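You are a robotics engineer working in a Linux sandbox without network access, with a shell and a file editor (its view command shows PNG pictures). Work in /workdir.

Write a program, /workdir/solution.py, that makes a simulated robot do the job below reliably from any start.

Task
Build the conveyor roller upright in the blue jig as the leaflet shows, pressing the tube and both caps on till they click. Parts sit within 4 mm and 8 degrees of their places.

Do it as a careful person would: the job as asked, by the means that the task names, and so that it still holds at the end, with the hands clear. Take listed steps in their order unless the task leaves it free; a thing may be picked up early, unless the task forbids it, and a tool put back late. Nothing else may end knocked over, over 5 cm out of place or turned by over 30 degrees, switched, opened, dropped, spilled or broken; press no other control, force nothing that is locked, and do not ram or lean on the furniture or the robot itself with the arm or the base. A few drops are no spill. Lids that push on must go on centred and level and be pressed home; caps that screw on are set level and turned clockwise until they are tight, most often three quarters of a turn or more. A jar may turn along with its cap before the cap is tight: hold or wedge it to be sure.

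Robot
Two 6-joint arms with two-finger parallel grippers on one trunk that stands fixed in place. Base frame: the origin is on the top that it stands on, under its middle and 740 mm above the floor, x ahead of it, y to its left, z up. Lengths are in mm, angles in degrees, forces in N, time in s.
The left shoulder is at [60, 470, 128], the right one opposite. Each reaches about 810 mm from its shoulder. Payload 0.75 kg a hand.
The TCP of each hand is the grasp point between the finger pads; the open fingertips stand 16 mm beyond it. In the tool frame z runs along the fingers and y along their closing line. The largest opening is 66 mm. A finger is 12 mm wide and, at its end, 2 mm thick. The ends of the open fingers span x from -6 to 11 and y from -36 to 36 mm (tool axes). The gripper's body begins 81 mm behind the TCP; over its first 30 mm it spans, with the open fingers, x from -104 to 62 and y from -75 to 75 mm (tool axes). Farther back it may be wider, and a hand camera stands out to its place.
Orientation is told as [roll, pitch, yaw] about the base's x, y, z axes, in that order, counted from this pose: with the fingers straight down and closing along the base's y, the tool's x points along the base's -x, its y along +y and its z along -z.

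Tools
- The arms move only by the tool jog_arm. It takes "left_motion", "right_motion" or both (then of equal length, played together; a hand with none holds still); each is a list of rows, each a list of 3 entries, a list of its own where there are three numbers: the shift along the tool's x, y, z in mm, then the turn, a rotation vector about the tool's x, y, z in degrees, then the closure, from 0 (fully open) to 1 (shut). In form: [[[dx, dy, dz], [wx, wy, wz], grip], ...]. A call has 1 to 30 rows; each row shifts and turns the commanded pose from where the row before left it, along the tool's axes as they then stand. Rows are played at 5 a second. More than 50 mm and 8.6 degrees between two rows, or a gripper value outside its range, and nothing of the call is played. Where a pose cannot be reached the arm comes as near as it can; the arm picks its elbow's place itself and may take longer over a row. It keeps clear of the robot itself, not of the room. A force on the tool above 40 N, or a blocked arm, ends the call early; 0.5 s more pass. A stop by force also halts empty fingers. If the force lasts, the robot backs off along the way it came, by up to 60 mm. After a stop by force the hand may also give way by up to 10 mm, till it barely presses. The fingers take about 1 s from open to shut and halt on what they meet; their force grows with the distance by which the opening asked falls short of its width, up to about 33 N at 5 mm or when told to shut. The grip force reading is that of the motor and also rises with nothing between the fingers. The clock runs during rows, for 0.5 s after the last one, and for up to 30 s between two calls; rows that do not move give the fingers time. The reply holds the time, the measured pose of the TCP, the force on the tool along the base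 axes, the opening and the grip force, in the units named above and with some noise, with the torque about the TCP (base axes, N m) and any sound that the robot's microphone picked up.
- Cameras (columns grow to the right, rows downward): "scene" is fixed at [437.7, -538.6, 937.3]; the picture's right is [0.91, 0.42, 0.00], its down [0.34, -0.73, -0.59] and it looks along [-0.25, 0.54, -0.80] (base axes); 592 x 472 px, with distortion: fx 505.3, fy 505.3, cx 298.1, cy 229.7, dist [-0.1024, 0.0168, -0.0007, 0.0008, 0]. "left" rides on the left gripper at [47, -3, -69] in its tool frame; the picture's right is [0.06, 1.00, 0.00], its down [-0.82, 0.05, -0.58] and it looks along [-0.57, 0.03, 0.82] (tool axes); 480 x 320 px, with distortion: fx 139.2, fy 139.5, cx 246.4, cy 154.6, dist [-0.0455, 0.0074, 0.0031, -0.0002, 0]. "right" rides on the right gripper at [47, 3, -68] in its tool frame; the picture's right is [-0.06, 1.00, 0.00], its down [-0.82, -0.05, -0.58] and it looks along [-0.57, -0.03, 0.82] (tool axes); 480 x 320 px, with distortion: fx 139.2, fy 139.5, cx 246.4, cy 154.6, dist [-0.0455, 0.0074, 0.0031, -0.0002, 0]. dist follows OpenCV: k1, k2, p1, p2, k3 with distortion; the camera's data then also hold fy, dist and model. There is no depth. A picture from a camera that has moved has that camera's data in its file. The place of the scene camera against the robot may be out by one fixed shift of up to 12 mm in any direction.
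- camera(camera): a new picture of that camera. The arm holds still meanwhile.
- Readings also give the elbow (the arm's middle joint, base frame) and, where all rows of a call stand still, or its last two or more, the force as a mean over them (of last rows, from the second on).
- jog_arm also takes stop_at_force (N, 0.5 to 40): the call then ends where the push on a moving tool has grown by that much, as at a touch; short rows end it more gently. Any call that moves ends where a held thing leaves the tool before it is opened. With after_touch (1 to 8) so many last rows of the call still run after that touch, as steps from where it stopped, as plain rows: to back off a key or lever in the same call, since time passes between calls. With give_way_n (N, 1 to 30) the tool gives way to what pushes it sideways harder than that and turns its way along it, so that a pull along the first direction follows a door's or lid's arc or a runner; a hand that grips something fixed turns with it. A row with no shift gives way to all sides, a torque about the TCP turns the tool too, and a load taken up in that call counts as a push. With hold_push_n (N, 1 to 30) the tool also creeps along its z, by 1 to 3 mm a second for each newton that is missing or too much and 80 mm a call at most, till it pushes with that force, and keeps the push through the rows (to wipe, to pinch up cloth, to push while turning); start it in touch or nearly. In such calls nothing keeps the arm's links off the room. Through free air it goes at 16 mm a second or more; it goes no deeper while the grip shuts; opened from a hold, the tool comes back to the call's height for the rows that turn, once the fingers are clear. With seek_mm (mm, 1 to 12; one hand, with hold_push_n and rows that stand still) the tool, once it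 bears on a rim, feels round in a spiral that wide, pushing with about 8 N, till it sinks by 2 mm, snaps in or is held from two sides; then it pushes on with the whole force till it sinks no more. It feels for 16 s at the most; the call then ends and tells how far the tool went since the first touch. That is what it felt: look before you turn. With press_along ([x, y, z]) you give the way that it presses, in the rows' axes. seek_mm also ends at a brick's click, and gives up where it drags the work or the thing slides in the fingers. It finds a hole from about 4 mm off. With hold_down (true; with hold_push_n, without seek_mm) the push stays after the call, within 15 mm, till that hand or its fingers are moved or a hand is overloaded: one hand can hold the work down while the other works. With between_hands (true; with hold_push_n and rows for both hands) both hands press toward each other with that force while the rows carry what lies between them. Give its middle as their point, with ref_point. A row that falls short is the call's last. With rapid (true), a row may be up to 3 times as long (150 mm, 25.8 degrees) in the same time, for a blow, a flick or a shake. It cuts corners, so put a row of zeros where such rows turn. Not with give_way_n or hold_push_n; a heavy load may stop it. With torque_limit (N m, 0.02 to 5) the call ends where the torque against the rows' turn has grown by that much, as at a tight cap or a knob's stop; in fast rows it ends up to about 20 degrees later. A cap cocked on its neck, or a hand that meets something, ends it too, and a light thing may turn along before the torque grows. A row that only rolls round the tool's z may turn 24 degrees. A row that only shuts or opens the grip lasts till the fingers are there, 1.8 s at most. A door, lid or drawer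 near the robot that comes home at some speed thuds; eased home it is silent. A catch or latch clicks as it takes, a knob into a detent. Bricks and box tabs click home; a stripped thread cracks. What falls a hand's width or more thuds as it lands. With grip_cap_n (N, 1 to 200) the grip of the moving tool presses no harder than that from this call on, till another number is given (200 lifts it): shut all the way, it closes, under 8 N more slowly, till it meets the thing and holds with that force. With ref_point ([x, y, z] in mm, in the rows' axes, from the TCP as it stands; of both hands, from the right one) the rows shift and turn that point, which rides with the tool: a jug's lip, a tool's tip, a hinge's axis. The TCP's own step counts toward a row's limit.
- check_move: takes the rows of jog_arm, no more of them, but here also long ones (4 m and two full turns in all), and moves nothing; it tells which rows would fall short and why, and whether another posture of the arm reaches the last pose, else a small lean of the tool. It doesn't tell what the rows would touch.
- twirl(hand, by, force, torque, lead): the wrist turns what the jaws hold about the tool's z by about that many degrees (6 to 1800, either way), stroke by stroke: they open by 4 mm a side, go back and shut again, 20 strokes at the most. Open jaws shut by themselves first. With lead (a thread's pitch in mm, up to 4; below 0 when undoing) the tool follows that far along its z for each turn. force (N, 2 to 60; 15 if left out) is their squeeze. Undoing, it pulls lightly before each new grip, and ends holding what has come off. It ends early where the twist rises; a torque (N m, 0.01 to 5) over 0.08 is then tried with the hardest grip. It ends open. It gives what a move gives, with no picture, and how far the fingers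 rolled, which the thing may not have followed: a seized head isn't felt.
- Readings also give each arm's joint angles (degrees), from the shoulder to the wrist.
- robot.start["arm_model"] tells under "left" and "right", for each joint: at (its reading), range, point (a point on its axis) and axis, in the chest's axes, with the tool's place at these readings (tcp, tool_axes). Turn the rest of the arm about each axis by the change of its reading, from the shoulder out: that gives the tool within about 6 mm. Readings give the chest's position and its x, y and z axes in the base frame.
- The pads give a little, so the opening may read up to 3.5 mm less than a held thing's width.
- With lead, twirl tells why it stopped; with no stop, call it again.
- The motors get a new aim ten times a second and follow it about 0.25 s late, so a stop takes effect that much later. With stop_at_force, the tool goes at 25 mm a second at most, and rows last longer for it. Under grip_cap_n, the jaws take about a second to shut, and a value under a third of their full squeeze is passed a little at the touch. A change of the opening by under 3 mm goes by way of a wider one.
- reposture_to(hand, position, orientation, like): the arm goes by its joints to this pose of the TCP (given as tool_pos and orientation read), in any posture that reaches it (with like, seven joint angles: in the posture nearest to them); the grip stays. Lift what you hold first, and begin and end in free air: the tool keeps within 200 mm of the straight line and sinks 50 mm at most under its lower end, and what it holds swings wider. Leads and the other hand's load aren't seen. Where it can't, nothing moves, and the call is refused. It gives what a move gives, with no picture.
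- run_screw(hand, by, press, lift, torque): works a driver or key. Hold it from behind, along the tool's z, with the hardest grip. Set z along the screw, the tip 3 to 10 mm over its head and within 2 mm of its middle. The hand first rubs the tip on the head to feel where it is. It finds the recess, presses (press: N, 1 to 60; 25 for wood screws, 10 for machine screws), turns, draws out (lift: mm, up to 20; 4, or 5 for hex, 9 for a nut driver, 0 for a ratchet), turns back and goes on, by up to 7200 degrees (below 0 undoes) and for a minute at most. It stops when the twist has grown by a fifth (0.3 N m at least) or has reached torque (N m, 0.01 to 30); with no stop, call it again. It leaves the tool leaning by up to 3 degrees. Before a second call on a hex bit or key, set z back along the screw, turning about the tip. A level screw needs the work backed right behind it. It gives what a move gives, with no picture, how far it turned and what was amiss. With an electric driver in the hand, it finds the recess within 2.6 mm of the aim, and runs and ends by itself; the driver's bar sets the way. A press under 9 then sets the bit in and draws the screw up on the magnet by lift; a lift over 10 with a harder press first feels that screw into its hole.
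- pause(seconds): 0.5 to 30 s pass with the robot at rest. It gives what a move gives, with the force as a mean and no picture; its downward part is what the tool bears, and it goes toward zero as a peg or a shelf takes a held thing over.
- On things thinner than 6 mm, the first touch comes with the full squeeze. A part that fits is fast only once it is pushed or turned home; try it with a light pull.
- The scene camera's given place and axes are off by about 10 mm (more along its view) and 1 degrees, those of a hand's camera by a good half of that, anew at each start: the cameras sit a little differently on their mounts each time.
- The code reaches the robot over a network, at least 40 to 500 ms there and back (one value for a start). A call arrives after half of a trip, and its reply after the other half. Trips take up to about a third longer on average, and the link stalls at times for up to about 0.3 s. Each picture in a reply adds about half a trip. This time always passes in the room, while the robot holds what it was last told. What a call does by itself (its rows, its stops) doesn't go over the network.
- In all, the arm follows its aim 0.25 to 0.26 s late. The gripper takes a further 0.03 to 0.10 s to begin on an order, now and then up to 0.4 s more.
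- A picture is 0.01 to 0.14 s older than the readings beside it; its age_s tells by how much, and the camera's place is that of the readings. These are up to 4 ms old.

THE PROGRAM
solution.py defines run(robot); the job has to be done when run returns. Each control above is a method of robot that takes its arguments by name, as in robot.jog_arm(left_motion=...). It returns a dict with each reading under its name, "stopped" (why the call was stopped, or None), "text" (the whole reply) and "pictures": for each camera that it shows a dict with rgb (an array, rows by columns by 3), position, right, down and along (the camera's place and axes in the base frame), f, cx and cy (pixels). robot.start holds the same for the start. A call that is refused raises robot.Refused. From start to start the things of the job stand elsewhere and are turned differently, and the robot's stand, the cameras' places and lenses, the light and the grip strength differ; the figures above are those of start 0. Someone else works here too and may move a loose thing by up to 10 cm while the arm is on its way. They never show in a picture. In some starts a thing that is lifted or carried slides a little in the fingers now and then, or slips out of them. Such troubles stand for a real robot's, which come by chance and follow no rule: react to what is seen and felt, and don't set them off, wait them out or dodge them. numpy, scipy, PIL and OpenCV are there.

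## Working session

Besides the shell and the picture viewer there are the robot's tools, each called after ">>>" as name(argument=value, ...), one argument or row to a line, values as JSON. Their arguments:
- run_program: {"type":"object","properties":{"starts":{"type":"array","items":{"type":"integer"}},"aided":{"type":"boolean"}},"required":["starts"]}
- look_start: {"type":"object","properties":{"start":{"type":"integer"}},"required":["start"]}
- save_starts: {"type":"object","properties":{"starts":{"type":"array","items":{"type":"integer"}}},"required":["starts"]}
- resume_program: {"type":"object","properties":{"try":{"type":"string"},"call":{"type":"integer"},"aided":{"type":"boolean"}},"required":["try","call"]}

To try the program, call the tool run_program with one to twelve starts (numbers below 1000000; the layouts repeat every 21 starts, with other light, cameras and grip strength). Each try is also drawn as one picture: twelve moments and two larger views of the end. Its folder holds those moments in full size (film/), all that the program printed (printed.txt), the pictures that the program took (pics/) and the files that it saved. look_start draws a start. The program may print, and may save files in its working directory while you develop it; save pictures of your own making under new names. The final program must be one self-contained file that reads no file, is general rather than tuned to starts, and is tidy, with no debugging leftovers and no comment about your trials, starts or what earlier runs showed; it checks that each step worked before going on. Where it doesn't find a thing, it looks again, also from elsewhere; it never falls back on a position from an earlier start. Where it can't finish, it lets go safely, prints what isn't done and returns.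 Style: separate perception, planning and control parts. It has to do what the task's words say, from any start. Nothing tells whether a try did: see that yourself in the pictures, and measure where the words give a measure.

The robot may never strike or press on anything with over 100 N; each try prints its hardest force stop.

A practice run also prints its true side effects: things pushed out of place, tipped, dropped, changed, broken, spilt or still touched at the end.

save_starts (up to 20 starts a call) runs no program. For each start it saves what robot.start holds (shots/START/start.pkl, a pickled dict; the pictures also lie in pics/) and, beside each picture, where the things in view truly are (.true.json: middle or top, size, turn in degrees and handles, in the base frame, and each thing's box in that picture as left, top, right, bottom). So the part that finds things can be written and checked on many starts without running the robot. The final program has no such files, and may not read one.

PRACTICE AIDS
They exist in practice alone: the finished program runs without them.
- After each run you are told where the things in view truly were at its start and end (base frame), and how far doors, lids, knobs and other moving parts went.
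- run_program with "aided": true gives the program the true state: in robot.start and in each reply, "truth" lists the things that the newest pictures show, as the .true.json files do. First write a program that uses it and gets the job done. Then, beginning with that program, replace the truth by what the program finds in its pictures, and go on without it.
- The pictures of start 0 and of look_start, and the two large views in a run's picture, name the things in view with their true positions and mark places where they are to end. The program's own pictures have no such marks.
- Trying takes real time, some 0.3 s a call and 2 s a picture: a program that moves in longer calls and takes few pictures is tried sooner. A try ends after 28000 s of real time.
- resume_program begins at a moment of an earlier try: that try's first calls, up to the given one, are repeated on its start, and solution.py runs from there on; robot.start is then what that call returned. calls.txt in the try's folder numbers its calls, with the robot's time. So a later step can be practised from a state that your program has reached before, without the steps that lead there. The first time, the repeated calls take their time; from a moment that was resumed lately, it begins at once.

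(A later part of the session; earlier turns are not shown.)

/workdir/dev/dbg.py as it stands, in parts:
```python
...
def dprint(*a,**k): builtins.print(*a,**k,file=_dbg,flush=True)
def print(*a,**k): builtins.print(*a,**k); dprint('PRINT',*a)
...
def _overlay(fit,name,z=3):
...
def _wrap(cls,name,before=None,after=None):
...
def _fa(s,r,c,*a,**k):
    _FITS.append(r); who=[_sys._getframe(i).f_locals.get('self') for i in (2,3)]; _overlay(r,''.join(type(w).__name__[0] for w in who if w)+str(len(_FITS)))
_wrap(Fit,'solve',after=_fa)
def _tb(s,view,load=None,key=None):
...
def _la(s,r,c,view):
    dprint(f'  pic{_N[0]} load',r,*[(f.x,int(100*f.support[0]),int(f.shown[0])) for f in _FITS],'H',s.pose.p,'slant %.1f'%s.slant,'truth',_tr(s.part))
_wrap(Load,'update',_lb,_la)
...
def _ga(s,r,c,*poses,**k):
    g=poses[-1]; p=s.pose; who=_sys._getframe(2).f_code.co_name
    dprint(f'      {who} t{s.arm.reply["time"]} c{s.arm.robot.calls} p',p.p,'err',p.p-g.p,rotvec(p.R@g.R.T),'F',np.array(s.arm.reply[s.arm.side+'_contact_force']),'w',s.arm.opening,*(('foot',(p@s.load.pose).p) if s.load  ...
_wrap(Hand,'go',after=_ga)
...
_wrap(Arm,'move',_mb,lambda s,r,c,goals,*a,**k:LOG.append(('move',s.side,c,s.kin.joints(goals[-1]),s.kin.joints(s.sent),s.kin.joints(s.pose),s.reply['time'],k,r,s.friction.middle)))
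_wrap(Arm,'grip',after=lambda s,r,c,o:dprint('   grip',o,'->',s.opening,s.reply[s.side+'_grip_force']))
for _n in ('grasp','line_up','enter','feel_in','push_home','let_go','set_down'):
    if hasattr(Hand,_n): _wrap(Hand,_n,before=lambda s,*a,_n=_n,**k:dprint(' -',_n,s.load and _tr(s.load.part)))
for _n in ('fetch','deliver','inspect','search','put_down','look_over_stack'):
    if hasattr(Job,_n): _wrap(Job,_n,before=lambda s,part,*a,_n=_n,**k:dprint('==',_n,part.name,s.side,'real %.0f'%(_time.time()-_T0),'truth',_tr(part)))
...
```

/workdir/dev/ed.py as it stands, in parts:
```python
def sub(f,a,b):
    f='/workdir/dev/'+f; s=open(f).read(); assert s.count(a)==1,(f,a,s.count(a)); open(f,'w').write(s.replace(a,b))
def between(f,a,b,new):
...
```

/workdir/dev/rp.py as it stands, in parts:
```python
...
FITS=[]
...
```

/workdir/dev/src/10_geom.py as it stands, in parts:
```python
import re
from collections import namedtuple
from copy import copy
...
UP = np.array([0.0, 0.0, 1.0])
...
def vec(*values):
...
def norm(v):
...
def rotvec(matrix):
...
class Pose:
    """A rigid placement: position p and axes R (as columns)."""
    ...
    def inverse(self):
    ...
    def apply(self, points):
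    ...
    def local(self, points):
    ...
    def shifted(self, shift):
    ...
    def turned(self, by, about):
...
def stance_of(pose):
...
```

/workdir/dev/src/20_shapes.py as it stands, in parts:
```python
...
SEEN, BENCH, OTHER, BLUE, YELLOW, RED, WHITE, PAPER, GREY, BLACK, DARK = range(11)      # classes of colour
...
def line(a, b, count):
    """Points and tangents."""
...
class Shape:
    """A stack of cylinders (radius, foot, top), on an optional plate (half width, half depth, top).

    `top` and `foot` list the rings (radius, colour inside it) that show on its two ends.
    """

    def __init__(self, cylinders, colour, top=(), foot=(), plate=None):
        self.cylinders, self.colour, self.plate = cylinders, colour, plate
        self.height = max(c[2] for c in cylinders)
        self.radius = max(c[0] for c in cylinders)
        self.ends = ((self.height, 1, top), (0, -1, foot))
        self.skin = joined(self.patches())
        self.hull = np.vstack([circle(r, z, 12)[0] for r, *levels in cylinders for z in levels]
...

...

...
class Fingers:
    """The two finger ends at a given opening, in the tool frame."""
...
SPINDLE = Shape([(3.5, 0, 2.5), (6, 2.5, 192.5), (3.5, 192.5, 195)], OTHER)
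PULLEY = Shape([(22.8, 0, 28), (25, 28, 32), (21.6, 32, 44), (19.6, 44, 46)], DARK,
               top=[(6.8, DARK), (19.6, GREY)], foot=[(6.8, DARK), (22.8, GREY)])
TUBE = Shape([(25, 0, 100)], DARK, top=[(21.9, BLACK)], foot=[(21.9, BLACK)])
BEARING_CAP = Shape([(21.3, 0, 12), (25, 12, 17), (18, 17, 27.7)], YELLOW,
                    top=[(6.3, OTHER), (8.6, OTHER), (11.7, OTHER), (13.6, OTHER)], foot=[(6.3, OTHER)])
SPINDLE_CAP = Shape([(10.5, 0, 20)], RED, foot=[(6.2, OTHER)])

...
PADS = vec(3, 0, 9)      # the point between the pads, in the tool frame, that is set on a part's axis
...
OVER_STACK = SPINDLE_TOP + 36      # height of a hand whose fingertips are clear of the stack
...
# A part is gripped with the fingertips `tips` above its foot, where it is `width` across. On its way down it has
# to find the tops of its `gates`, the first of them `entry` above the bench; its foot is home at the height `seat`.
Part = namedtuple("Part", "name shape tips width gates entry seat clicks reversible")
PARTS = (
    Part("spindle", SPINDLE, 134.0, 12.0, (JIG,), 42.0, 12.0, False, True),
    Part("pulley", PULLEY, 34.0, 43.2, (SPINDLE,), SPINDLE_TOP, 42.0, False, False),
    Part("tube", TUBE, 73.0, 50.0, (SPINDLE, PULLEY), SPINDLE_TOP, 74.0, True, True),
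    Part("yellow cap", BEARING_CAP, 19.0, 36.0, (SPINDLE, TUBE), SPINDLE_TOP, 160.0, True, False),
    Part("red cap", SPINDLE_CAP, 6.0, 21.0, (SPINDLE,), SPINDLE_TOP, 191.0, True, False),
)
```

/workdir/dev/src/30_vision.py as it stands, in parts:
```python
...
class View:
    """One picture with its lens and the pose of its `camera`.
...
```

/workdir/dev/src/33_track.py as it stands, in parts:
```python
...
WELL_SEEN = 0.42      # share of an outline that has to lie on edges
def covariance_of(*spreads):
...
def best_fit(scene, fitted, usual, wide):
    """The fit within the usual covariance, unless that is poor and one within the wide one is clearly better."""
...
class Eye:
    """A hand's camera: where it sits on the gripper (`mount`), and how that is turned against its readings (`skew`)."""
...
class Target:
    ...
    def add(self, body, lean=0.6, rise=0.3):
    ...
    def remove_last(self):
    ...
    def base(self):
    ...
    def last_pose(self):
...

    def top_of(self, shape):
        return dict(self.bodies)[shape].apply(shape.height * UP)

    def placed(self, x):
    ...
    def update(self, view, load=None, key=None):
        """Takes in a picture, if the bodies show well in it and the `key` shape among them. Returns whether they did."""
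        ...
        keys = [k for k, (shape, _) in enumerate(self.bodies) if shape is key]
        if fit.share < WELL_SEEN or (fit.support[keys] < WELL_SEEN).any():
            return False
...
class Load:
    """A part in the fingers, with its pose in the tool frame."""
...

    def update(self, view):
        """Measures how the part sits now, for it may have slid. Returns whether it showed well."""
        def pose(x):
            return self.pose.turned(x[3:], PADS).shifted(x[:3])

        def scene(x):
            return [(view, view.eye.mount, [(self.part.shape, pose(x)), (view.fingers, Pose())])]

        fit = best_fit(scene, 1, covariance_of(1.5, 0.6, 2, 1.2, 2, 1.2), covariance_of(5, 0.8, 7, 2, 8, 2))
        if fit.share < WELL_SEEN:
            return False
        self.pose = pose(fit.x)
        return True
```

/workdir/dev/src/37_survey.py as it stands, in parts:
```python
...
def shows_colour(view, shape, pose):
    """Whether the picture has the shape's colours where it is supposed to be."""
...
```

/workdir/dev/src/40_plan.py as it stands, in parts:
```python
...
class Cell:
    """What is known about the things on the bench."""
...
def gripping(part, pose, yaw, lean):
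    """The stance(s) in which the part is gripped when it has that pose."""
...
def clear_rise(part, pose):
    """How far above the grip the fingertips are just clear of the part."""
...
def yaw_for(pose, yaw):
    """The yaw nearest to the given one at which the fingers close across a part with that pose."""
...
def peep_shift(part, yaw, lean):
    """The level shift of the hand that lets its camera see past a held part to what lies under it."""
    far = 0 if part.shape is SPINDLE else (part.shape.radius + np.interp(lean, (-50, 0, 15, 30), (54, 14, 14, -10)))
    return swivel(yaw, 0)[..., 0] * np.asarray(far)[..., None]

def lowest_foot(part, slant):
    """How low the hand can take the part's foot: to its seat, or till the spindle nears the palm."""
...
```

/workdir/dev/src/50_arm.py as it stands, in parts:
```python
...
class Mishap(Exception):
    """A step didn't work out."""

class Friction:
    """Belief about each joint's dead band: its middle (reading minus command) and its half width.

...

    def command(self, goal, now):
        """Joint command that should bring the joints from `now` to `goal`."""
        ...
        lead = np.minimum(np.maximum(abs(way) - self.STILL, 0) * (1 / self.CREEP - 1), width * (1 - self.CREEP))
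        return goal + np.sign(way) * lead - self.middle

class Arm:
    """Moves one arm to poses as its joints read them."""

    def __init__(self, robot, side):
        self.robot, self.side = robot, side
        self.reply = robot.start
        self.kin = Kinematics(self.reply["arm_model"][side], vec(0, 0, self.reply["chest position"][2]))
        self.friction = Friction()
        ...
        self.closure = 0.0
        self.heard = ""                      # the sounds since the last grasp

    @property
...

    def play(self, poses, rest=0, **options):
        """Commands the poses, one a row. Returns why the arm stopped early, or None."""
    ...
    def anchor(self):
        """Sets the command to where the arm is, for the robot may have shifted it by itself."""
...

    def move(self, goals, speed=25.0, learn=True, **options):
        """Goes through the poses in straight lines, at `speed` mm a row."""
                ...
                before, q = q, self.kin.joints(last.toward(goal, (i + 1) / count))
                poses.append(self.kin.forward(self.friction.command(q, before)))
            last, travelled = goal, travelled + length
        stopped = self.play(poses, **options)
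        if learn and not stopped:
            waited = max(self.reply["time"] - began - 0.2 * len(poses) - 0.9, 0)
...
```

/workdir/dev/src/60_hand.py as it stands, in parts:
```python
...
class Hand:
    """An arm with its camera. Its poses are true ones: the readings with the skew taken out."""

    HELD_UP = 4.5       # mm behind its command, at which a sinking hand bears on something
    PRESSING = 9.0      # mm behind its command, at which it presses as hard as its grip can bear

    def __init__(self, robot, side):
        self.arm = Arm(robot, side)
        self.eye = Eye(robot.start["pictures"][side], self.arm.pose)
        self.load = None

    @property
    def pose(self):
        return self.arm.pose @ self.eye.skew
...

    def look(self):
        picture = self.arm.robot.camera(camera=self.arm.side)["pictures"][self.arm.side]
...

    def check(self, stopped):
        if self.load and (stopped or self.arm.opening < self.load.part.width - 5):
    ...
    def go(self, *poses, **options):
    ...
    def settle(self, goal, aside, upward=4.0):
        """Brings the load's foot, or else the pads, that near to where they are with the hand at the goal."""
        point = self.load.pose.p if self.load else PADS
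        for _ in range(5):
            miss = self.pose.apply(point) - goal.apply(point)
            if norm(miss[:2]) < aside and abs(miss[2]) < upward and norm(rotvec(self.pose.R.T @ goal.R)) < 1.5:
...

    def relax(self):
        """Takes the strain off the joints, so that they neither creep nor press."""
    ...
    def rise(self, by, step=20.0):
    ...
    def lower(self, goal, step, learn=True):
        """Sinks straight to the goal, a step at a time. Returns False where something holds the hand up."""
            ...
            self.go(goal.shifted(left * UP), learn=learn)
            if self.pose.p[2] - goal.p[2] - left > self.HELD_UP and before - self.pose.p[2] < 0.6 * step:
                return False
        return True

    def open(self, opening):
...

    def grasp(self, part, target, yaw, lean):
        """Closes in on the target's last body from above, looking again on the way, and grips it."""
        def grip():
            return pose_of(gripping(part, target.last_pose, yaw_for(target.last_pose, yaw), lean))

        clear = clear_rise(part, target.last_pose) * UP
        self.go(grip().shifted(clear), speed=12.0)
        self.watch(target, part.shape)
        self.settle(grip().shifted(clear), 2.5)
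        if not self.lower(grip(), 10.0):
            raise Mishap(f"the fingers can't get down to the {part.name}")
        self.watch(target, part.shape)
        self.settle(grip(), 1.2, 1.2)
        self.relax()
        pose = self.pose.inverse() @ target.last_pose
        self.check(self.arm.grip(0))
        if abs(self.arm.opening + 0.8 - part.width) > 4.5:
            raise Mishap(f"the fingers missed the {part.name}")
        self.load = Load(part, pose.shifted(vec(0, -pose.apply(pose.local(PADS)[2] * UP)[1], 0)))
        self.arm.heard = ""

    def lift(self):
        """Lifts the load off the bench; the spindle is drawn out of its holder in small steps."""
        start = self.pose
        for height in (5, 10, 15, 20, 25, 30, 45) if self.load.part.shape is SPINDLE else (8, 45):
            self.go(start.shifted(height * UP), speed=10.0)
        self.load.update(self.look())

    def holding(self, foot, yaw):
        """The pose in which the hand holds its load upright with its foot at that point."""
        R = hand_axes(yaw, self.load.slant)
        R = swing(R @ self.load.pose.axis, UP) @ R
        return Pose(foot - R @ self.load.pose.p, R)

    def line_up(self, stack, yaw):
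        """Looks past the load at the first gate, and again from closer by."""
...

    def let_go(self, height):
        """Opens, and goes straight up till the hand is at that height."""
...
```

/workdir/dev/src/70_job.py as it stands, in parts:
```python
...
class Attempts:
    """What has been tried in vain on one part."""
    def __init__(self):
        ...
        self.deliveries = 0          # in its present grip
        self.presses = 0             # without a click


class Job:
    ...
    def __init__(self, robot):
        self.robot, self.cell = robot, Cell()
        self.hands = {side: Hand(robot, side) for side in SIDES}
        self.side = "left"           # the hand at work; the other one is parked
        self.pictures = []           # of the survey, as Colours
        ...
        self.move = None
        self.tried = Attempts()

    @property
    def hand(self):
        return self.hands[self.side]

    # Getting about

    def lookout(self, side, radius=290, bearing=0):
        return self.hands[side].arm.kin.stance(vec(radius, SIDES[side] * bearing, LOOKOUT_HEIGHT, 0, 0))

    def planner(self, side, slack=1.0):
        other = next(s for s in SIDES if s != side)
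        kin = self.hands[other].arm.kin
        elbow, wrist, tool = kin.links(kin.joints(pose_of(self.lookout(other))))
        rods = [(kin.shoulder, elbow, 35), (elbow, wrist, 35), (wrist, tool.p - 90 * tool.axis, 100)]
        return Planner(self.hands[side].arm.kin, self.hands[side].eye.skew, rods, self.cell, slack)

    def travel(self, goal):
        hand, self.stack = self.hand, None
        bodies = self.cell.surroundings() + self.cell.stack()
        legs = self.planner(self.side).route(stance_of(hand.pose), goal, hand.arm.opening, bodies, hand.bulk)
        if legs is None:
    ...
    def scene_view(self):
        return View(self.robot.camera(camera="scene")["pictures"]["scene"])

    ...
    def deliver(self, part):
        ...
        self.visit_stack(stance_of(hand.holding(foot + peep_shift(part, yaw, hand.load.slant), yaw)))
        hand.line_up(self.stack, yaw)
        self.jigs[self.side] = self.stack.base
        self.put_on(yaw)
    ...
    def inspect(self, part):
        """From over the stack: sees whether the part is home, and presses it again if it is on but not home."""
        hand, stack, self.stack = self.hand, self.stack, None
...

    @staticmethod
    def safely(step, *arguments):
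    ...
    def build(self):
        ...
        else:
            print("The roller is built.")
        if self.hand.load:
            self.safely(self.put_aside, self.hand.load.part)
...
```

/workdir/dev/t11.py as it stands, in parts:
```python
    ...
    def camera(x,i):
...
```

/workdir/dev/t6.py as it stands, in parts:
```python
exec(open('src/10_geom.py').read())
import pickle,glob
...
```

```bash
cd /workdir/dev; rm -rf src_013; cp -r src src_013; cat > /tmp/p1.py <<'EOF'
import sys; sys.path.insert(0,'/workdir/dev')
from ed import *
# shapes
sub('src/20_shapes.py','''    `top` and `foot` list the rings (radius, colour inside it) that show on its two ends.
    """

    def __init__(self, cylinders, colour, top=(), foot=(), plate=None):
        self.cylinders, self.colour, self.plate = cylinders, colour, plate
        self.height = max(c[2] for c in cylinders)
''','''    `top` and `foot` list the rings (radius, colour inside it) that show on its two ends.
    `gate` is the height at which a part that goes on or into it is met, if that isn't its top.
    """

    def __init__(self, cylinders, colour, top=(), foot=(), plate=None, gate=None):
        self.cylinders, self.colour, self.plate = cylinders, colour, plate
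        self.height = max(c[2] for c in cylinders)
        self.gate = gate or self.height
''')
sub('src/20_shapes.py','''18, 17, 27.7)], YELLOW,
''','''18, 17, 27.7)], YELLOW, gate=47.0,      # the spindle's end, centred
''')
sub('src/20_shapes.py','Shape([(10.5, 0, 20)], RED','Shape([(10.2, 0, 20)], RED')
sub('src/20_shapes.py','''to find the tops of its `gates`,''','''to find the `gates` of some shapes,''')
sub('src/20_shapes.py','BEARING_CAP, 19.0, 36.0','BEARING_CAP, 19.5, 36.0')
sub('src/20_shapes.py','SPINDLE_CAP, 6.0, 21.0, (SPINDLE,)','SPINDLE_CAP, 7.0, 20.5, (BEARING_CAP,)')
# tracking
sub('src/33_track.py','''    def top_of(self, shape):
        return dict(self.bodies)[shape].apply(shape.height * UP)
''','''    @property
    def last_shape(self):
        return self.bodies[-1][0]

    def pose_of(self, shape):
        return dict(self.bodies)[shape]

    def gate_of(self, shape):
        return self.pose_of(shape).apply(shape.gate * UP)
''')
sub('src/33_track.py','(fit.support[keys] < WELL_SEEN).any()','(fit.support[keys] < 0.75 * WELL_SEEN).any()')
between('src/33_track.py','''    def update(self, view):
        """Measures how the part sits now''',None,'''    def update(self, view):
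        """Measures how the part sits now, for it may have slid. Returns whether it showed well."""
        def pose(slide, x):
            return self.pose.shifted(-slide * self.pose.axis).turned(x[3:], PADS).shifted(x[:3])

        def fit(slide):
            return best_fit(lambda x: [(view, view.eye.mount, [(self.part.shape, pose(slide, x)), (view.fingers, Pose())])],
                            1, covariance_of(1.5, 0.6, 2, 1.2, 2, 1.2), None if slide else covariance_of(5, 0.8, 7, 2, 8, 2))

        spare = self.part.shape.height - self.pose.local(PADS)[2]
        fits = {slide: fit(slide) for slide in np.arange(0, max(spare, 1), 11)}
        slide = max(fits, key=lambda slide: fits[slide].merit - 4 * (slide > 0))
        if fits[slide].share < WELL_SEEN:
            return False
        self.pose = pose(slide, fits[slide].x)
        return True
''')
# planning
sub('src/40_plan.py','''    far = 0 if part.shape is SPINDLE else (part.shape.radius + np.interp(lean, (-50, 0, 15, 30), (54, 14, 14, -10)))
''','''    if part.shape is SPINDLE:      # its shiny foot only shows well against the jig's plate
        far = np.interp(lean, (-20, 0, 30), (34, 28, 17))
    else:
        far = part.shape.radius + np.interp(lean, (-50, 0, 15, 30), (54, 14, 14, -10))
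''')
# arm
sub('src/50_arm.py','''class Friction:
''','''class Link:
    """Calls the robot, and counts the latches that are heard to snap shut and to pop open."""

    def __init__(self, robot):
        self.robot, self.start = robot, robot.start
        self.snaps = self.pops = 0

    def call(self, tool, **arguments):
        try:
            reply = getattr(self.robot, tool)(**arguments)
        except self.robot.Refused as refusal:
            raise Mishap(f"the robot refused: {refusal}") from None
        heard = str(reply.get("heard"))
        self.snaps += heard.count("snap") + heard.count("click")
        self.pops += heard.count("pop")
        return reply

    def picture(self, camera):
        return self.call("camera", camera=camera)["pictures"][camera]


class Friction:
''')
sub('src/50_arm.py','''    def command(self, goal, now):''','''    def command(self, goal, now, boldness):''')
sub('src/50_arm.py','return goal + np.sign(way) * lead - self.middle','return goal + np.sign(way) * lead * boldness - self.middle')
sub('src/50_arm.py','''    def __init__(self, robot, side):
        self.robot, self.side = robot, side
        self.reply = robot.start
''','''    BEARING = 12.0      # N of upward force; friction alone reads less

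    def __init__(self, link, side):
        self.link, self.side = link, side
        self.reply = link.start
''')
sub('src/50_arm.py','''        self.heard = ""                      # the sounds since the last grasp
''','')
between('src/50_arm.py','''    @property
    def clicked(self):''','    def play(','''    @property
    def push(self):
        """How hard the tool seems to press down."""
        return float(self.reply[self.side + "_contact_force"][2])

    def call(self, tool, **arguments):
        self.reply = self.link.call(tool, **arguments)
        return self.reply

''')
sub('src/50_arm.py','def move(self, goals, speed=25.0, learn=True, **options):','def move(self, goals, speed=25.0, learn=True, boldness=1.0):')
sub('src/50_arm.py','self.friction.command(q, before)','self.friction.command(q, before, boldness)')
sub('src/50_arm.py','''        stopped = self.play(poses, **options)
        if learn and not stopped:''','''        stopped = self.play(poses)
        if learn and not stopped and self.push < self.BEARING:''')
sub('src/10_geom.py','import re\n','')
# hand
between('src/60_hand.py','    HELD_UP = 4.5','''    @property
    def pose''','''    HELD_UP = 4.5       # mm behind its command, at which a sinking hand bears on something
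    PRESSING = 25.0     # N, at which the fingers begin to slide on a part

    def __init__(self, link, side):
        self.link, self.arm = link, Arm(link, side)
        self.eye = Eye(link.start["pictures"][side], self.arm.pose)
        self.load = None
        self.snaps = 0               # that had been heard when the load was gripped

''')
between('src/60_hand.py','    def look(self):','    def check(','''    @property
    def clicked(self):
        return self.link.snaps > self.snaps

    def look(self):
        return self.eye.view(self.link.picture(self.arm.side), self.arm.opening)

    def watch(self, target, key=None):
        """Measures the load and the target anew; with a `key` shape, that has to show well."""
        view = self.look()
        # Right over a hole, the hole's edge would be taken for the spindle's foot.
        if self.load and (key or self.load.part.shape is not SPINDLE) and not self.load.update(view):
            self.check(self.arm.play([], rest=2))
            if key:
                raise Mishap(f"the {self.load.part.name} doesn't show in the fingers")
        if not target.update(view, self.load, key) and key:
            raise Mishap("the camera doesn't show what was expected")
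        return view

''')
between('src/60_hand.py','        for _ in range(5):\n            miss','    def relax(','''        for boldness in 0.85 ** np.arange(6):
            miss = self.pose.apply(point) - goal.apply(point)
            near = norm(miss[:2]) < aside and abs(miss[2]) < upward and norm(rotvec(self.pose.R.T @ goal.R)) < 1.5
            if near or self.arm.push > self.arm.BEARING:
                return
            self.go(goal, speed=12.0, boldness=boldness)

''')
sub('src/60_hand.py','''            if self.pose.p[2] - goal.p[2] - left > self.HELD_UP and before - self.pose.p[2] < 0.6 * step:
                return False
''','''            behind, sunk = self.pose.p[2] - goal.p[2] - left, before - self.pose.p[2]
            if behind > self.HELD_UP / (2 if self.arm.push > self.arm.BEARING else 1) and sunk < 0.6 * step:
                return False
''')
between('src/60_hand.py','    def grasp(','    def holding(','''    def grasp(self, part, target, yaw, lean):
        """Closes in on the part, one of the target's bodies, from above, looking again on the way, and grips it."""
        def grip():
            pose = target.pose_of(part.shape)
            return pose_of(gripping(part, pose, yaw_for(pose, yaw), lean))

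        clear = clear_rise(part, target.pose_of(part.shape)) * UP
        self.go(grip().shifted(clear), speed=12.0)
        self.watch(target, target.last_shape)
        self.settle(grip().shifted(clear), 2.5)
        if not self.lower(grip(), 10.0):
            raise Mishap(f"the fingers can't get down to the {part.name}")
        self.watch(target, target.last_shape)
        for _ in range(3):
            self.settle(grip(), 1.2, 1.2)
            self.relax()
            if self.pose.p[2] > grip().p[2] - 1.5:
                break
        pose, self.snaps = self.pose.inverse() @ target.pose_of(part.shape), self.link.snaps
        self.check(self.arm.grip(0))
        if abs(self.arm.opening + 0.8 - part.width) > 4.5:
            raise Mishap(f"the fingers missed the {part.name}")
        self.load = Load(part, pose.shifted(vec(0, -pose.apply(pose.local(PADS)[2] * UP)[1], 0)))

    def lift(self):
        """Lifts the load off the bench. The spindle is eased out of its holder, and goes high as it may have slid."""
        start = self.pose
        for height in (5, 10, 15, 20, 25, 30, 45, 95) if self.load.part.shape is SPINDLE else (8, 45):
            self.go(start.shifted(height * UP), speed=10.0)
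        self.load.update(self.look())

''')
between('src/60_hand.py','    def line_up(','    def let_go(','''    def peep(self, stack, yaw):
        """Looks past the load at the first gate, from close by."""
        part = self.load.part
        foot = stack.gate_of(part.gates[0]) + 20 * UP + peep_shift(part, yaw, self.load.slant)
        self.go(self.holding(foot, yaw), speed=12.0)
        self.watch(stack, part.gates[0])

    def depth_in(self, stack, gate):
        """How far past the gate the load is taken before it is pushed home."""
        return min(14.0, stack.gate_of(gate)[2] - stack.base.p[2] - self.load.part.seat - 5)

    def is_through(self, stack, gate):
        way = stack.gate_of(gate) - self.foot
        return self.clicked or (way[2] > self.depth_in(stack, gate) - 3 and norm(way[:2]) < 12)

    def enter(self, stack, gate, yaw):
        """Sets the load over the gate by eye, and takes it down till it is in or is held up."""
        def over(height):
            return self.holding(stack.gate_of(gate) + height * UP, yaw)

        if gate is self.load.part.gates[0]:
            self.go(over(18), speed=10.0)
        elif not self.lower(over(13), 10.0):
            return
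        self.watch(stack)
        if self.lower(over(6), 4.5):
            self.settle(over(5), 1.1)
            self.lower(over(-self.depth_in(stack, gate)), 3.5, learn=False)

    def feel_in(self):
        """Lets the load, which bears on a rim, feel for the way in."""
        self.relax()
        if not self.arm.play([], rest=3, hold_push_n=10, seek_mm=5, press_along=(-self.arm.sent.R[2]).tolist()):
            self.arm.anchor()
        self.check(None)

    def thread(self, stack, yaw):
        """Takes the load down through the gates that are still ahead of it."""
        part = self.load.part
        for gate in part.gates:
            for attempt in range(3):
                if self.is_through(stack, gate):
                    break
                if attempt:
                    self.rise(stack.gate_of(gate)[2] + 20 - self.foot[2], 10.0)
                    if gate is part.gates[0]:
                        self.peep(stack, yaw)
                self.enter(stack, gate, yaw)
                if part.shape is not SPINDLE and not self.is_through(stack, gate):      # the spindle would only swivel
                    self.feel_in()
            if not self.is_through(stack, gate):
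                raise Mishap(f"the {part.name} doesn't go on")

    def push_home(self, stack):
        """Takes the load down the stack to its seat, and presses it till it clicks if it is to.

        A harder or sideways push can pry an earlier latch open, so the push grows slowly and is kept in line.
        """
        part, start = self.load.part, self.pose
        depth = self.foot[2] - stack.base.p[2] - lowest_foot(part, self.load.slant)
        if depth > 10:
            self.lower(start.shifted((7 - depth) * UP), 10.0, learn=False)
        for _ in range(0 if part.shape is PULLEY else 30):
            way = start.p - self.pose.p
            if self.clicked or way[2] > depth + 7 or self.arm.push > (self.PRESSING if part.clicks else self.arm.BEARING):
                return
            self.check(self.arm.play([self.arm.sent.shifted(vec(*0.6 * way[:2].clip(-2, 2), -1.5))]))

''')
# job
sub('src/70_job.py','''        self.presses = 0             # without a click
''','')
sub('src/70_job.py','''        self.robot, self.cell = robot, Cell()
        self.hands = {side: Hand(robot, side) for side in SIDES}
''','''        self.link, self.cell = Link(robot), Cell()
        self.hands = {side: Hand(self.link, side) for side in SIDES}
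''')
sub('src/70_job.py','''        self.tried = Attempts()

    @property
    def hand(self):
        return self.hands[self.side]
''','''        self.tried = Attempts()
        self.unheard = 0             # latches that were given up on

    @property
    def hand(self):
        return self.hands[self.side]

    @property
    def open_latches(self):
        return sum(part.clicks for part in self.cell.mounted) - self.link.snaps + self.link.pops - self.unheard
''')
sub('src/70_job.py','View(self.robot.camera(camera="scene")["pictures"]["scene"])','View(self.link.picture("scene"))')
sub('src/70_job.py','''        hand.line_up(self.stack, yaw)
''','''        hand.watch(self.stack, part.gates[0])
        hand.peep(self.stack, yaw)
''')
between('src/70_job.py','''        """From over the stack: sees whether''','''    @staticmethod''','''        """From over the stack: sees whether the part is at its seat, and takes it on if it is stuck higher up."""
        hand, stack, self.stack = self.hand, self.stack, None
        stack.add((part.shape, stack.base.shifted((part.seat + 2) * UP)), lean=1.0, rise=6)
        view = hand.watch(stack, part.shape)
        if not shows_colour(view, part.shape, stack.last_pose):
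            raise Mishap(f"the {part.name} isn't on the stack")
        if part.shape is PULLEY or stack.last_pose.p[2] - stack.base.p[2] - part.seat < 8:
            self.cell.mounted.append(part)
            return
        print(f"The {part.name} isn't at its seat; taking it further down.")
        yaw, lean = stance_of(hand.pose)[3:]
        try:
            hand.grasp(part, stack, yaw, lean)
        finally:
            stack.remove_last()
            self.stack = stack
        self.put_on(yaw)

    def press_again(self, part):
        print(f"A latch is open; pressing the {part.name} again.")
        self.look_over_stack(part)
        hand, stack = self.hand, self.stack
        hand.watch(stack, stack.last_shape)
        hand.grasp(part, stack, *stance_of(hand.pose)[3:])
        hand.push_home(stack)
        hand.let_go(OVER_STACK)

    # The order of things

    def advance(self, part):
        """Takes the next step toward getting the part to its seat."""
        if self.hand.load:
            self.deliver(part)
        elif part in self.cell.loose:
            self.fetch(part)
        elif self.stack:
            self.inspect(part)
        else:
            self.search(part)

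    def attempt(self, step, part):
        try:
            step(part)
        except Mishap as mishap:
            print(f"Trying again: {mishap}.")
            self.safely(self.back_off)

    def mount(self, part):
        """Gets the part to its seat, and then presses till every latch so far has been heard to hold."""
        self.tried, snaps = Attempts(), self.link.snaps
        for _ in range(self.STEPS):
            if part not in self.cell.mounted:
                self.attempt(self.advance, part)
        if part not in self.cell.mounted:
            raise Mishap(f"the {part.name} couldn't be mounted")
        self.tried, pressed = Attempts(), []
        while self.open_latches > 0 and len(pressed) < 6:
            silent = part.clicks and self.link.snaps == snaps and len(pressed) < 3
            pressed.append(part if silent else min((p for p in self.cell.mounted if p.clicks), key=pressed.count))
            self.attempt(self.press_again, pressed[-1])
        self.unheard += self.open_latches

''')
sub('src/70_job.py','''            print("The roller is built.")
''','''            print("The roller is built" + (", but not every latch was heard to hold." if self.unheard > 0 else "."))
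''')
# debug
sub('dbg.py',"c{s.arm.robot.calls}","c{s.link.robot.calls}")
sub('dbg.py',"('grasp','line_up','enter'","('grasp','peep','enter'")
sub('dbg.py',"('fetch','deliver','inspect','search','put_down','look_over_stack')","('fetch','deliver','inspect','search','put_down','look_over_stack','press_again','examine')")
sub('dbg.py','''_wrap(Arm,'grip',''','''def _pa(s,r,c,poses,*a,**k):
    if _sys._getframe(2).f_code.co_name=='push_home': dprint(f'      press c{s.link.robot.calls} p',s.pose.p,'F',np.array(s.reply[s.side+'_contact_force']),'w',s.opening)
_wrap(Arm,'play',after=_pa)
_wrap(Arm,'grip',''')
sub('dbg.py',"*[(f.x,int(100*f.support[0]),int(f.shown[0])) for f in _FITS]","*[(f.x,int(100*f.support[0]),int(f.shown[0])) for f in _FITS[:2]],[round(float(f.merit)) for f in _FITS]")
sub('dbg.py',"_FITS.append(r); who=[_sys._getframe(i).f_locals.get('self') for i in (2,3)]; _overlay(r,''.join(type(w).__name__[0] for w in who if w)+str(len(_FITS)))",
"_FITS.append(r); who=[_sys._getframe(i).f_locals.get('self') for i in (2,3)]\n    if len(_FITS)<3: _overlay(r,''.join(type(w).__name__[0] for w in who if w)+str(len(_FITS)))")
EOF
python /tmp/p1.py && ./mk.sh dbg.py; grep -n "top_of\|re\.\|robot" src/*.py
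```

```text
2073 ../solution.py
src/30_vision.py:24:        self.focal = vec(picture["f"], picture.get("fy", picture["f"]))
src/30_vision.py:26:        self.dist = np.array(picture.get("dist", np.zeros(5)), float)
src/30_vision.py:33:        """Pixels of points given in the camera's frame; those behind or far aside land off the picture."""
src/30_vision.py:90:        at = np.arange(len(g)), score.argmax(1)
src/30_vision.py:98:    `scene(x)` gives (view, camera pose, bodies) for each picture. The first `fitted` bodies are fitted and the
src/30_vision.py:148:        while len(peaks) < self.RIVALS and np.isfinite(score.max()):
src/30_vision.py:149:            best = score.argmax()
src/33_track.py:103:        """What the readings' errors may have changed by since the last picture."""
src/35_spot.py:142:            facing = (picture.view.camera.p - places - R @ LEAFLET.FOOT) @ (R @ LEAFLET.NORMAL) > 0
src/35_spot.py:143:            face, within, beyond = (picture.pixels(places[:, None] + points @ R.T)
src/35_spot.py:145:            border = picture.at(within, PAPER) * (picture.at(beyond, SEEN) + picture.at(beyond, BENCH) - 2 * picture.at(beyond, PAPER))
src/35_spot.py:146:            total = total + facing * (border.mean(1) + (0.3 * picture.at(face, WHITE) - picture.at(face, BENCH)).mean(1))
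src/37_survey.py:14:def off_the_robot(places):
src/37_survey.py:62:        seen = [(i, s) for i, picture in enumerate(pictures) for s in picture.spot(shape, attitudes_of(shape), off_the_robot)]
src/37_survey.py:67:    places = adjust([picture.view for picture in pictures], sightings) if sightings else {}
src/37_survey.py:75:        return near & off_the_robot(places) & (gap_to(places + 10 * UP, taken) > 0)
src/37_survey.py:77:    return next((s for s in picture.spot(shape, attitudes, allowed, most=1) if s.score > SURE), None)
src/37_survey.py:84:        return fresh & off_the_robot(places) & (gap_to(places + 15 * UP, taken) > 0)
src/37_survey.py:87:    return [s for s in picture.spot(shape, attitudes, allowed) if s.score > 0.8 * SURE]
src/40_plan.py:108:    """The cost of being like stances that didn't work before."""
src/50_arm.py:11:    """Calls the robot, and counts the latches that are heard to snap shut and to pop open."""
src/50_arm.py:13:    def __init__(self, robot):
src/50_arm.py:14:        self.robot, self.start = robot, robot.start
src/50_arm.py:19:            reply = getattr(self.robot, tool)(**arguments)
src/50_arm.py:20:        except self.robot.Refused as refusal:
src/50_arm.py:21:            raise Mishap(f"the robot refused: {refusal}") from None
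src/50_arm.py:133:        """Sets the command to where the arm is, for the robot may have shifted it by itself."""
src/70_job.py:25:    def __init__(self, robot):
src/70_job.py:26:        self.link, self.cell = Link(robot), Cell()
src/70_job.py:340:def run(robot):
src/70_job.py:341:    Job(robot).build()
```

```bash
cd /workdir/dev; cat > t19.py <<'EOF'
from rp import *
def loads(run):
    log=pickle.load(open(f'/workdir/runs/{run}/log.pkl','rb')); pics={e[1]:e for e in log if e[0]=='pic'}
    for e in log:
        if e[0]=='load':
            _,n,cam,r=pics[e[1]]; name,p,R,mp,mR,op=e[2]
            view=View(r['pictures'][cam]); view.eye=Eye.__new__(Eye); view.eye.mount=Pose(mp,mR); view.fingers=Fingers(op)
            yield n,Load(next(q for q in PARTS if q.name==name),Pose(p,R)),view,r
if __name__=='__main__':
  for run in sys.argv[1:]:
    k=0
    for n,load,view,r in loads(run):
        if load.part.name not in('spindle','tube'): continue
        k+=1
        if k>7: continue
        FITS.clear(); p=load.pose.p; t=time.time(); ok=load.update(view)
        print(run,n,load.part.name,ok,p,'->',load.pose.p,[round(float(f.merit)) for f in FITS],'%.1fs'%(time.time()-t))
EOF
python t19.py 013_start7 013_start12 013_start2 013_start4 013_start11 013_start3
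```

```text
013_start7 11 spindle True [  2.85  -0.69 149.37] -> [ -0.1   -1.09 193.08] [25, -3, 3, 14, 31] 0.6s
013_start7 12 spindle True [ -1.54  -0.77 145.45] -> [  6.06  -1.   186.87] [16, 14, 7, 13, 20, 30, 14] 0.8s
013_start7 13 spindle True [  5.32  -0.67 146.94] -> [ 13.21  -0.07 176.33] [11, 20, 14, 15, 30, 17, 15] 0.8s
013_start7 14 spindle True [ 14.66  -0.05 150.  ] -> [ 14.15   0.82 183.52] [19, 16, 18, 21, 27, 25] 0.7s
013_start7 20 spindle True [102.77   0.49 109.14] -> [126.56  -2.41 132.04] [18, 25, 16, 14, 24, 17] 0.5s
013_start7 21 spindle True [100.49  -1.79 107.99] -> [111.63  -0.3   88.64] [18, 50, 20, 11, 17, 9, 11] 0.6s
013_start7 22 spindle True [111.63  -0.3   88.64] -> [114.13  -0.34  88.43] [52, 48, 44, 33, 34, 26] 0.4s
013_start12 11 spindle True [  2.21  -0.21 150.31] -> [  3.69  -0.43 157.71] [27, 33, 18, 12, 10] 0.5s
013_start12 12 spindle True [  3.78  -0.45 157.17] -> [  1.48  -1.21 157.04] [37, 21, 19, 7, 5] 0.5s
013_start12 13 spindle True [  1.48  -1.21 157.04] -> [  1.15  -1.01 157.16] [38, 15, 14, 9, 4] 0.5s
013_start12 14 spindle True [  1.15  -1.01 157.16] -> [ -2.32  -0.67 157.13] [38, 13, 15, 12, 8] 0.5s
013_start12 15 spindle True [ -2.32  -0.67 157.13] -> [ 14.36  -1.2  153.64] [25, 7, 12, 17, 11] 0.5s
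013_start12 16 spindle True [ 14.36  -1.2  153.64] -> [ 22.11   1.26 151.12] [35, 13, 13, 12, 11] 0.6s
013_start12 17 spindle True [ 22.11   1.26 151.12] -> [ 22.11   1.01 150.88] [49, 13, 18, 23, 17] 0.7s
013_start2 11 spindle True [  3.29  -0.07 148.3 ] -> [  5.86  -0.66 147.07] [23, 22, 12, 21, 18, 17, 10] 0.8s
013_start2 12 spindle True [  5.86  -0.66 147.07] -> [ -2.19   0.37 148.65] [38, 7, 16, 18, 13, 11] 0.6s
013_start2 13 spindle True [ -2.19   0.37 148.65] -> [  0.09   0.27 150.02] [40, 18, 15, 22, 14, 14] 0.6s
013_start2 14 spindle True [  0.09   0.27 150.02] -> [  3.43   0.38 149.84] [33, 10, 17, 20, 9] 0.5s
013_start2 27 tube True [ 9.92 -0.22 87.98] -> [ 9.15  0.02 87.91] [68, 5] 0.2s
013_start2 28 tube True [ 9.15  0.02 87.91] -> [ 9.11  0.04 87.77] [60, 4] 0.2s
013_start2 29 tube True [ 9.11  0.04 87.77] -> [ 9.1   0.06 87.79] [59, 6] 0.2s
013_start4 11 spindle True [  2.19   0.39 149.23] -> [  4.21  -0.22 149.04] [39, 18, 13, 12, 11] 0.5s
013_start4 12 spindle True [  4.21  -0.22 149.04] -> [  0.1    0.25 150.35] [36, 15, 20, 11, 4] 0.5s
013_start4 13 spindle True [  0.1    0.25 150.35] -> [  3.73  -0.18 150.41] [35, 15, 16, 16, 13] 0.5s
013_start4 14 spindle True [  3.73  -0.18 150.41] -> [  7.52  -0.99 150.3 ] [29, 8, 11, 8, 8] 0.6s
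013_start4 15 spindle True [  7.52  -0.99 150.3 ] -> [ 12.3    1.68 144.44] [15, 38, 11, 9, 17, 15] 0.7s
013_start4 16 spindle True [ 12.3    1.68 144.44] -> [ 28.51  -0.37 141.65] [20, 5, 10, 9, 19, 8] 0.7s
013_start4 17 spindle True [ 28.51  -0.37 141.65] -> [ 31.72  -0.83 135.63] [32, 22, 19, 21, 21, 15] 0.8s
013_start11 11 spindle True [  2.04   0.57 149.79] -> [  2.46   0.99 149.92] [31, 12, 2, 5, 9] 0.6s
013_start11 12 spindle True [  2.46   0.99 149.92] -> [  3.05   1.06 149.75] [36, 11, 16, 10, 12] 0.5s
013_start11 13 spindle True [  3.05   1.06 149.75] -> [  6.58   0.99 149.58] [33, 12, 19, 8, 7] 0.5s
013_start11 14 spindle True [  6.58   0.99 149.58] -> [ 11.27   2.2  149.25] [29, 6, 9, 10, 6] 0.5s
013_start11 15 spindle True [ 11.27   2.2  149.25] -> [ 12.66  -2.14 144.91] [26, 5, 8, 14, 6] 0.5s
013_start11 16 spindle True [ 12.66  -2.14 144.91] -> [ 22.8    0.93 139.64] [33, 5, 13, 13, 15, 13] 0.6s
013_start11 17 spindle True [ 22.8    0.93 139.64] -> [ 22.4    1.12 139.6 ] [44, 18, 10, 18, 22, 12] 0.8s
013_start3 11 spindle True [  4.53  -0.15 150.31] -> [  6.08  -0.4  150.14] [43, 25, 24, 18, 12] 0.6s
013_start3 12 spindle True [  6.08  -0.4  150.14] -> [ -0.65  -0.7  150.13] [41, 14, 17, 3, -2] 0.5s
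013_start3 13 spindle True [ -0.65  -0.7  150.13] -> [  5.05  -0.71 150.06] [31, 14, 15, 13, 9] 0.5s
013_start3 14 spindle True [  5.05  -0.71 150.06] -> [  3.23  -0.49 150.07] [41, 14, 14, 16, 13] 0.5s
013_start3 27 tube True [29.99 -0.01 85.56] -> [31.51 -0.39 85.42] [39, 43, 9] 0.6s
013_start3 28 tube True [31.51 -0.39 85.42] -> [31.43 -0.5  84.74] [49, 22] 0.2s
013_start3 29 tube True [31.43 -0.5  84.74] -> [31.44 -0.49 84.66] [50, 6] 0.3s
```

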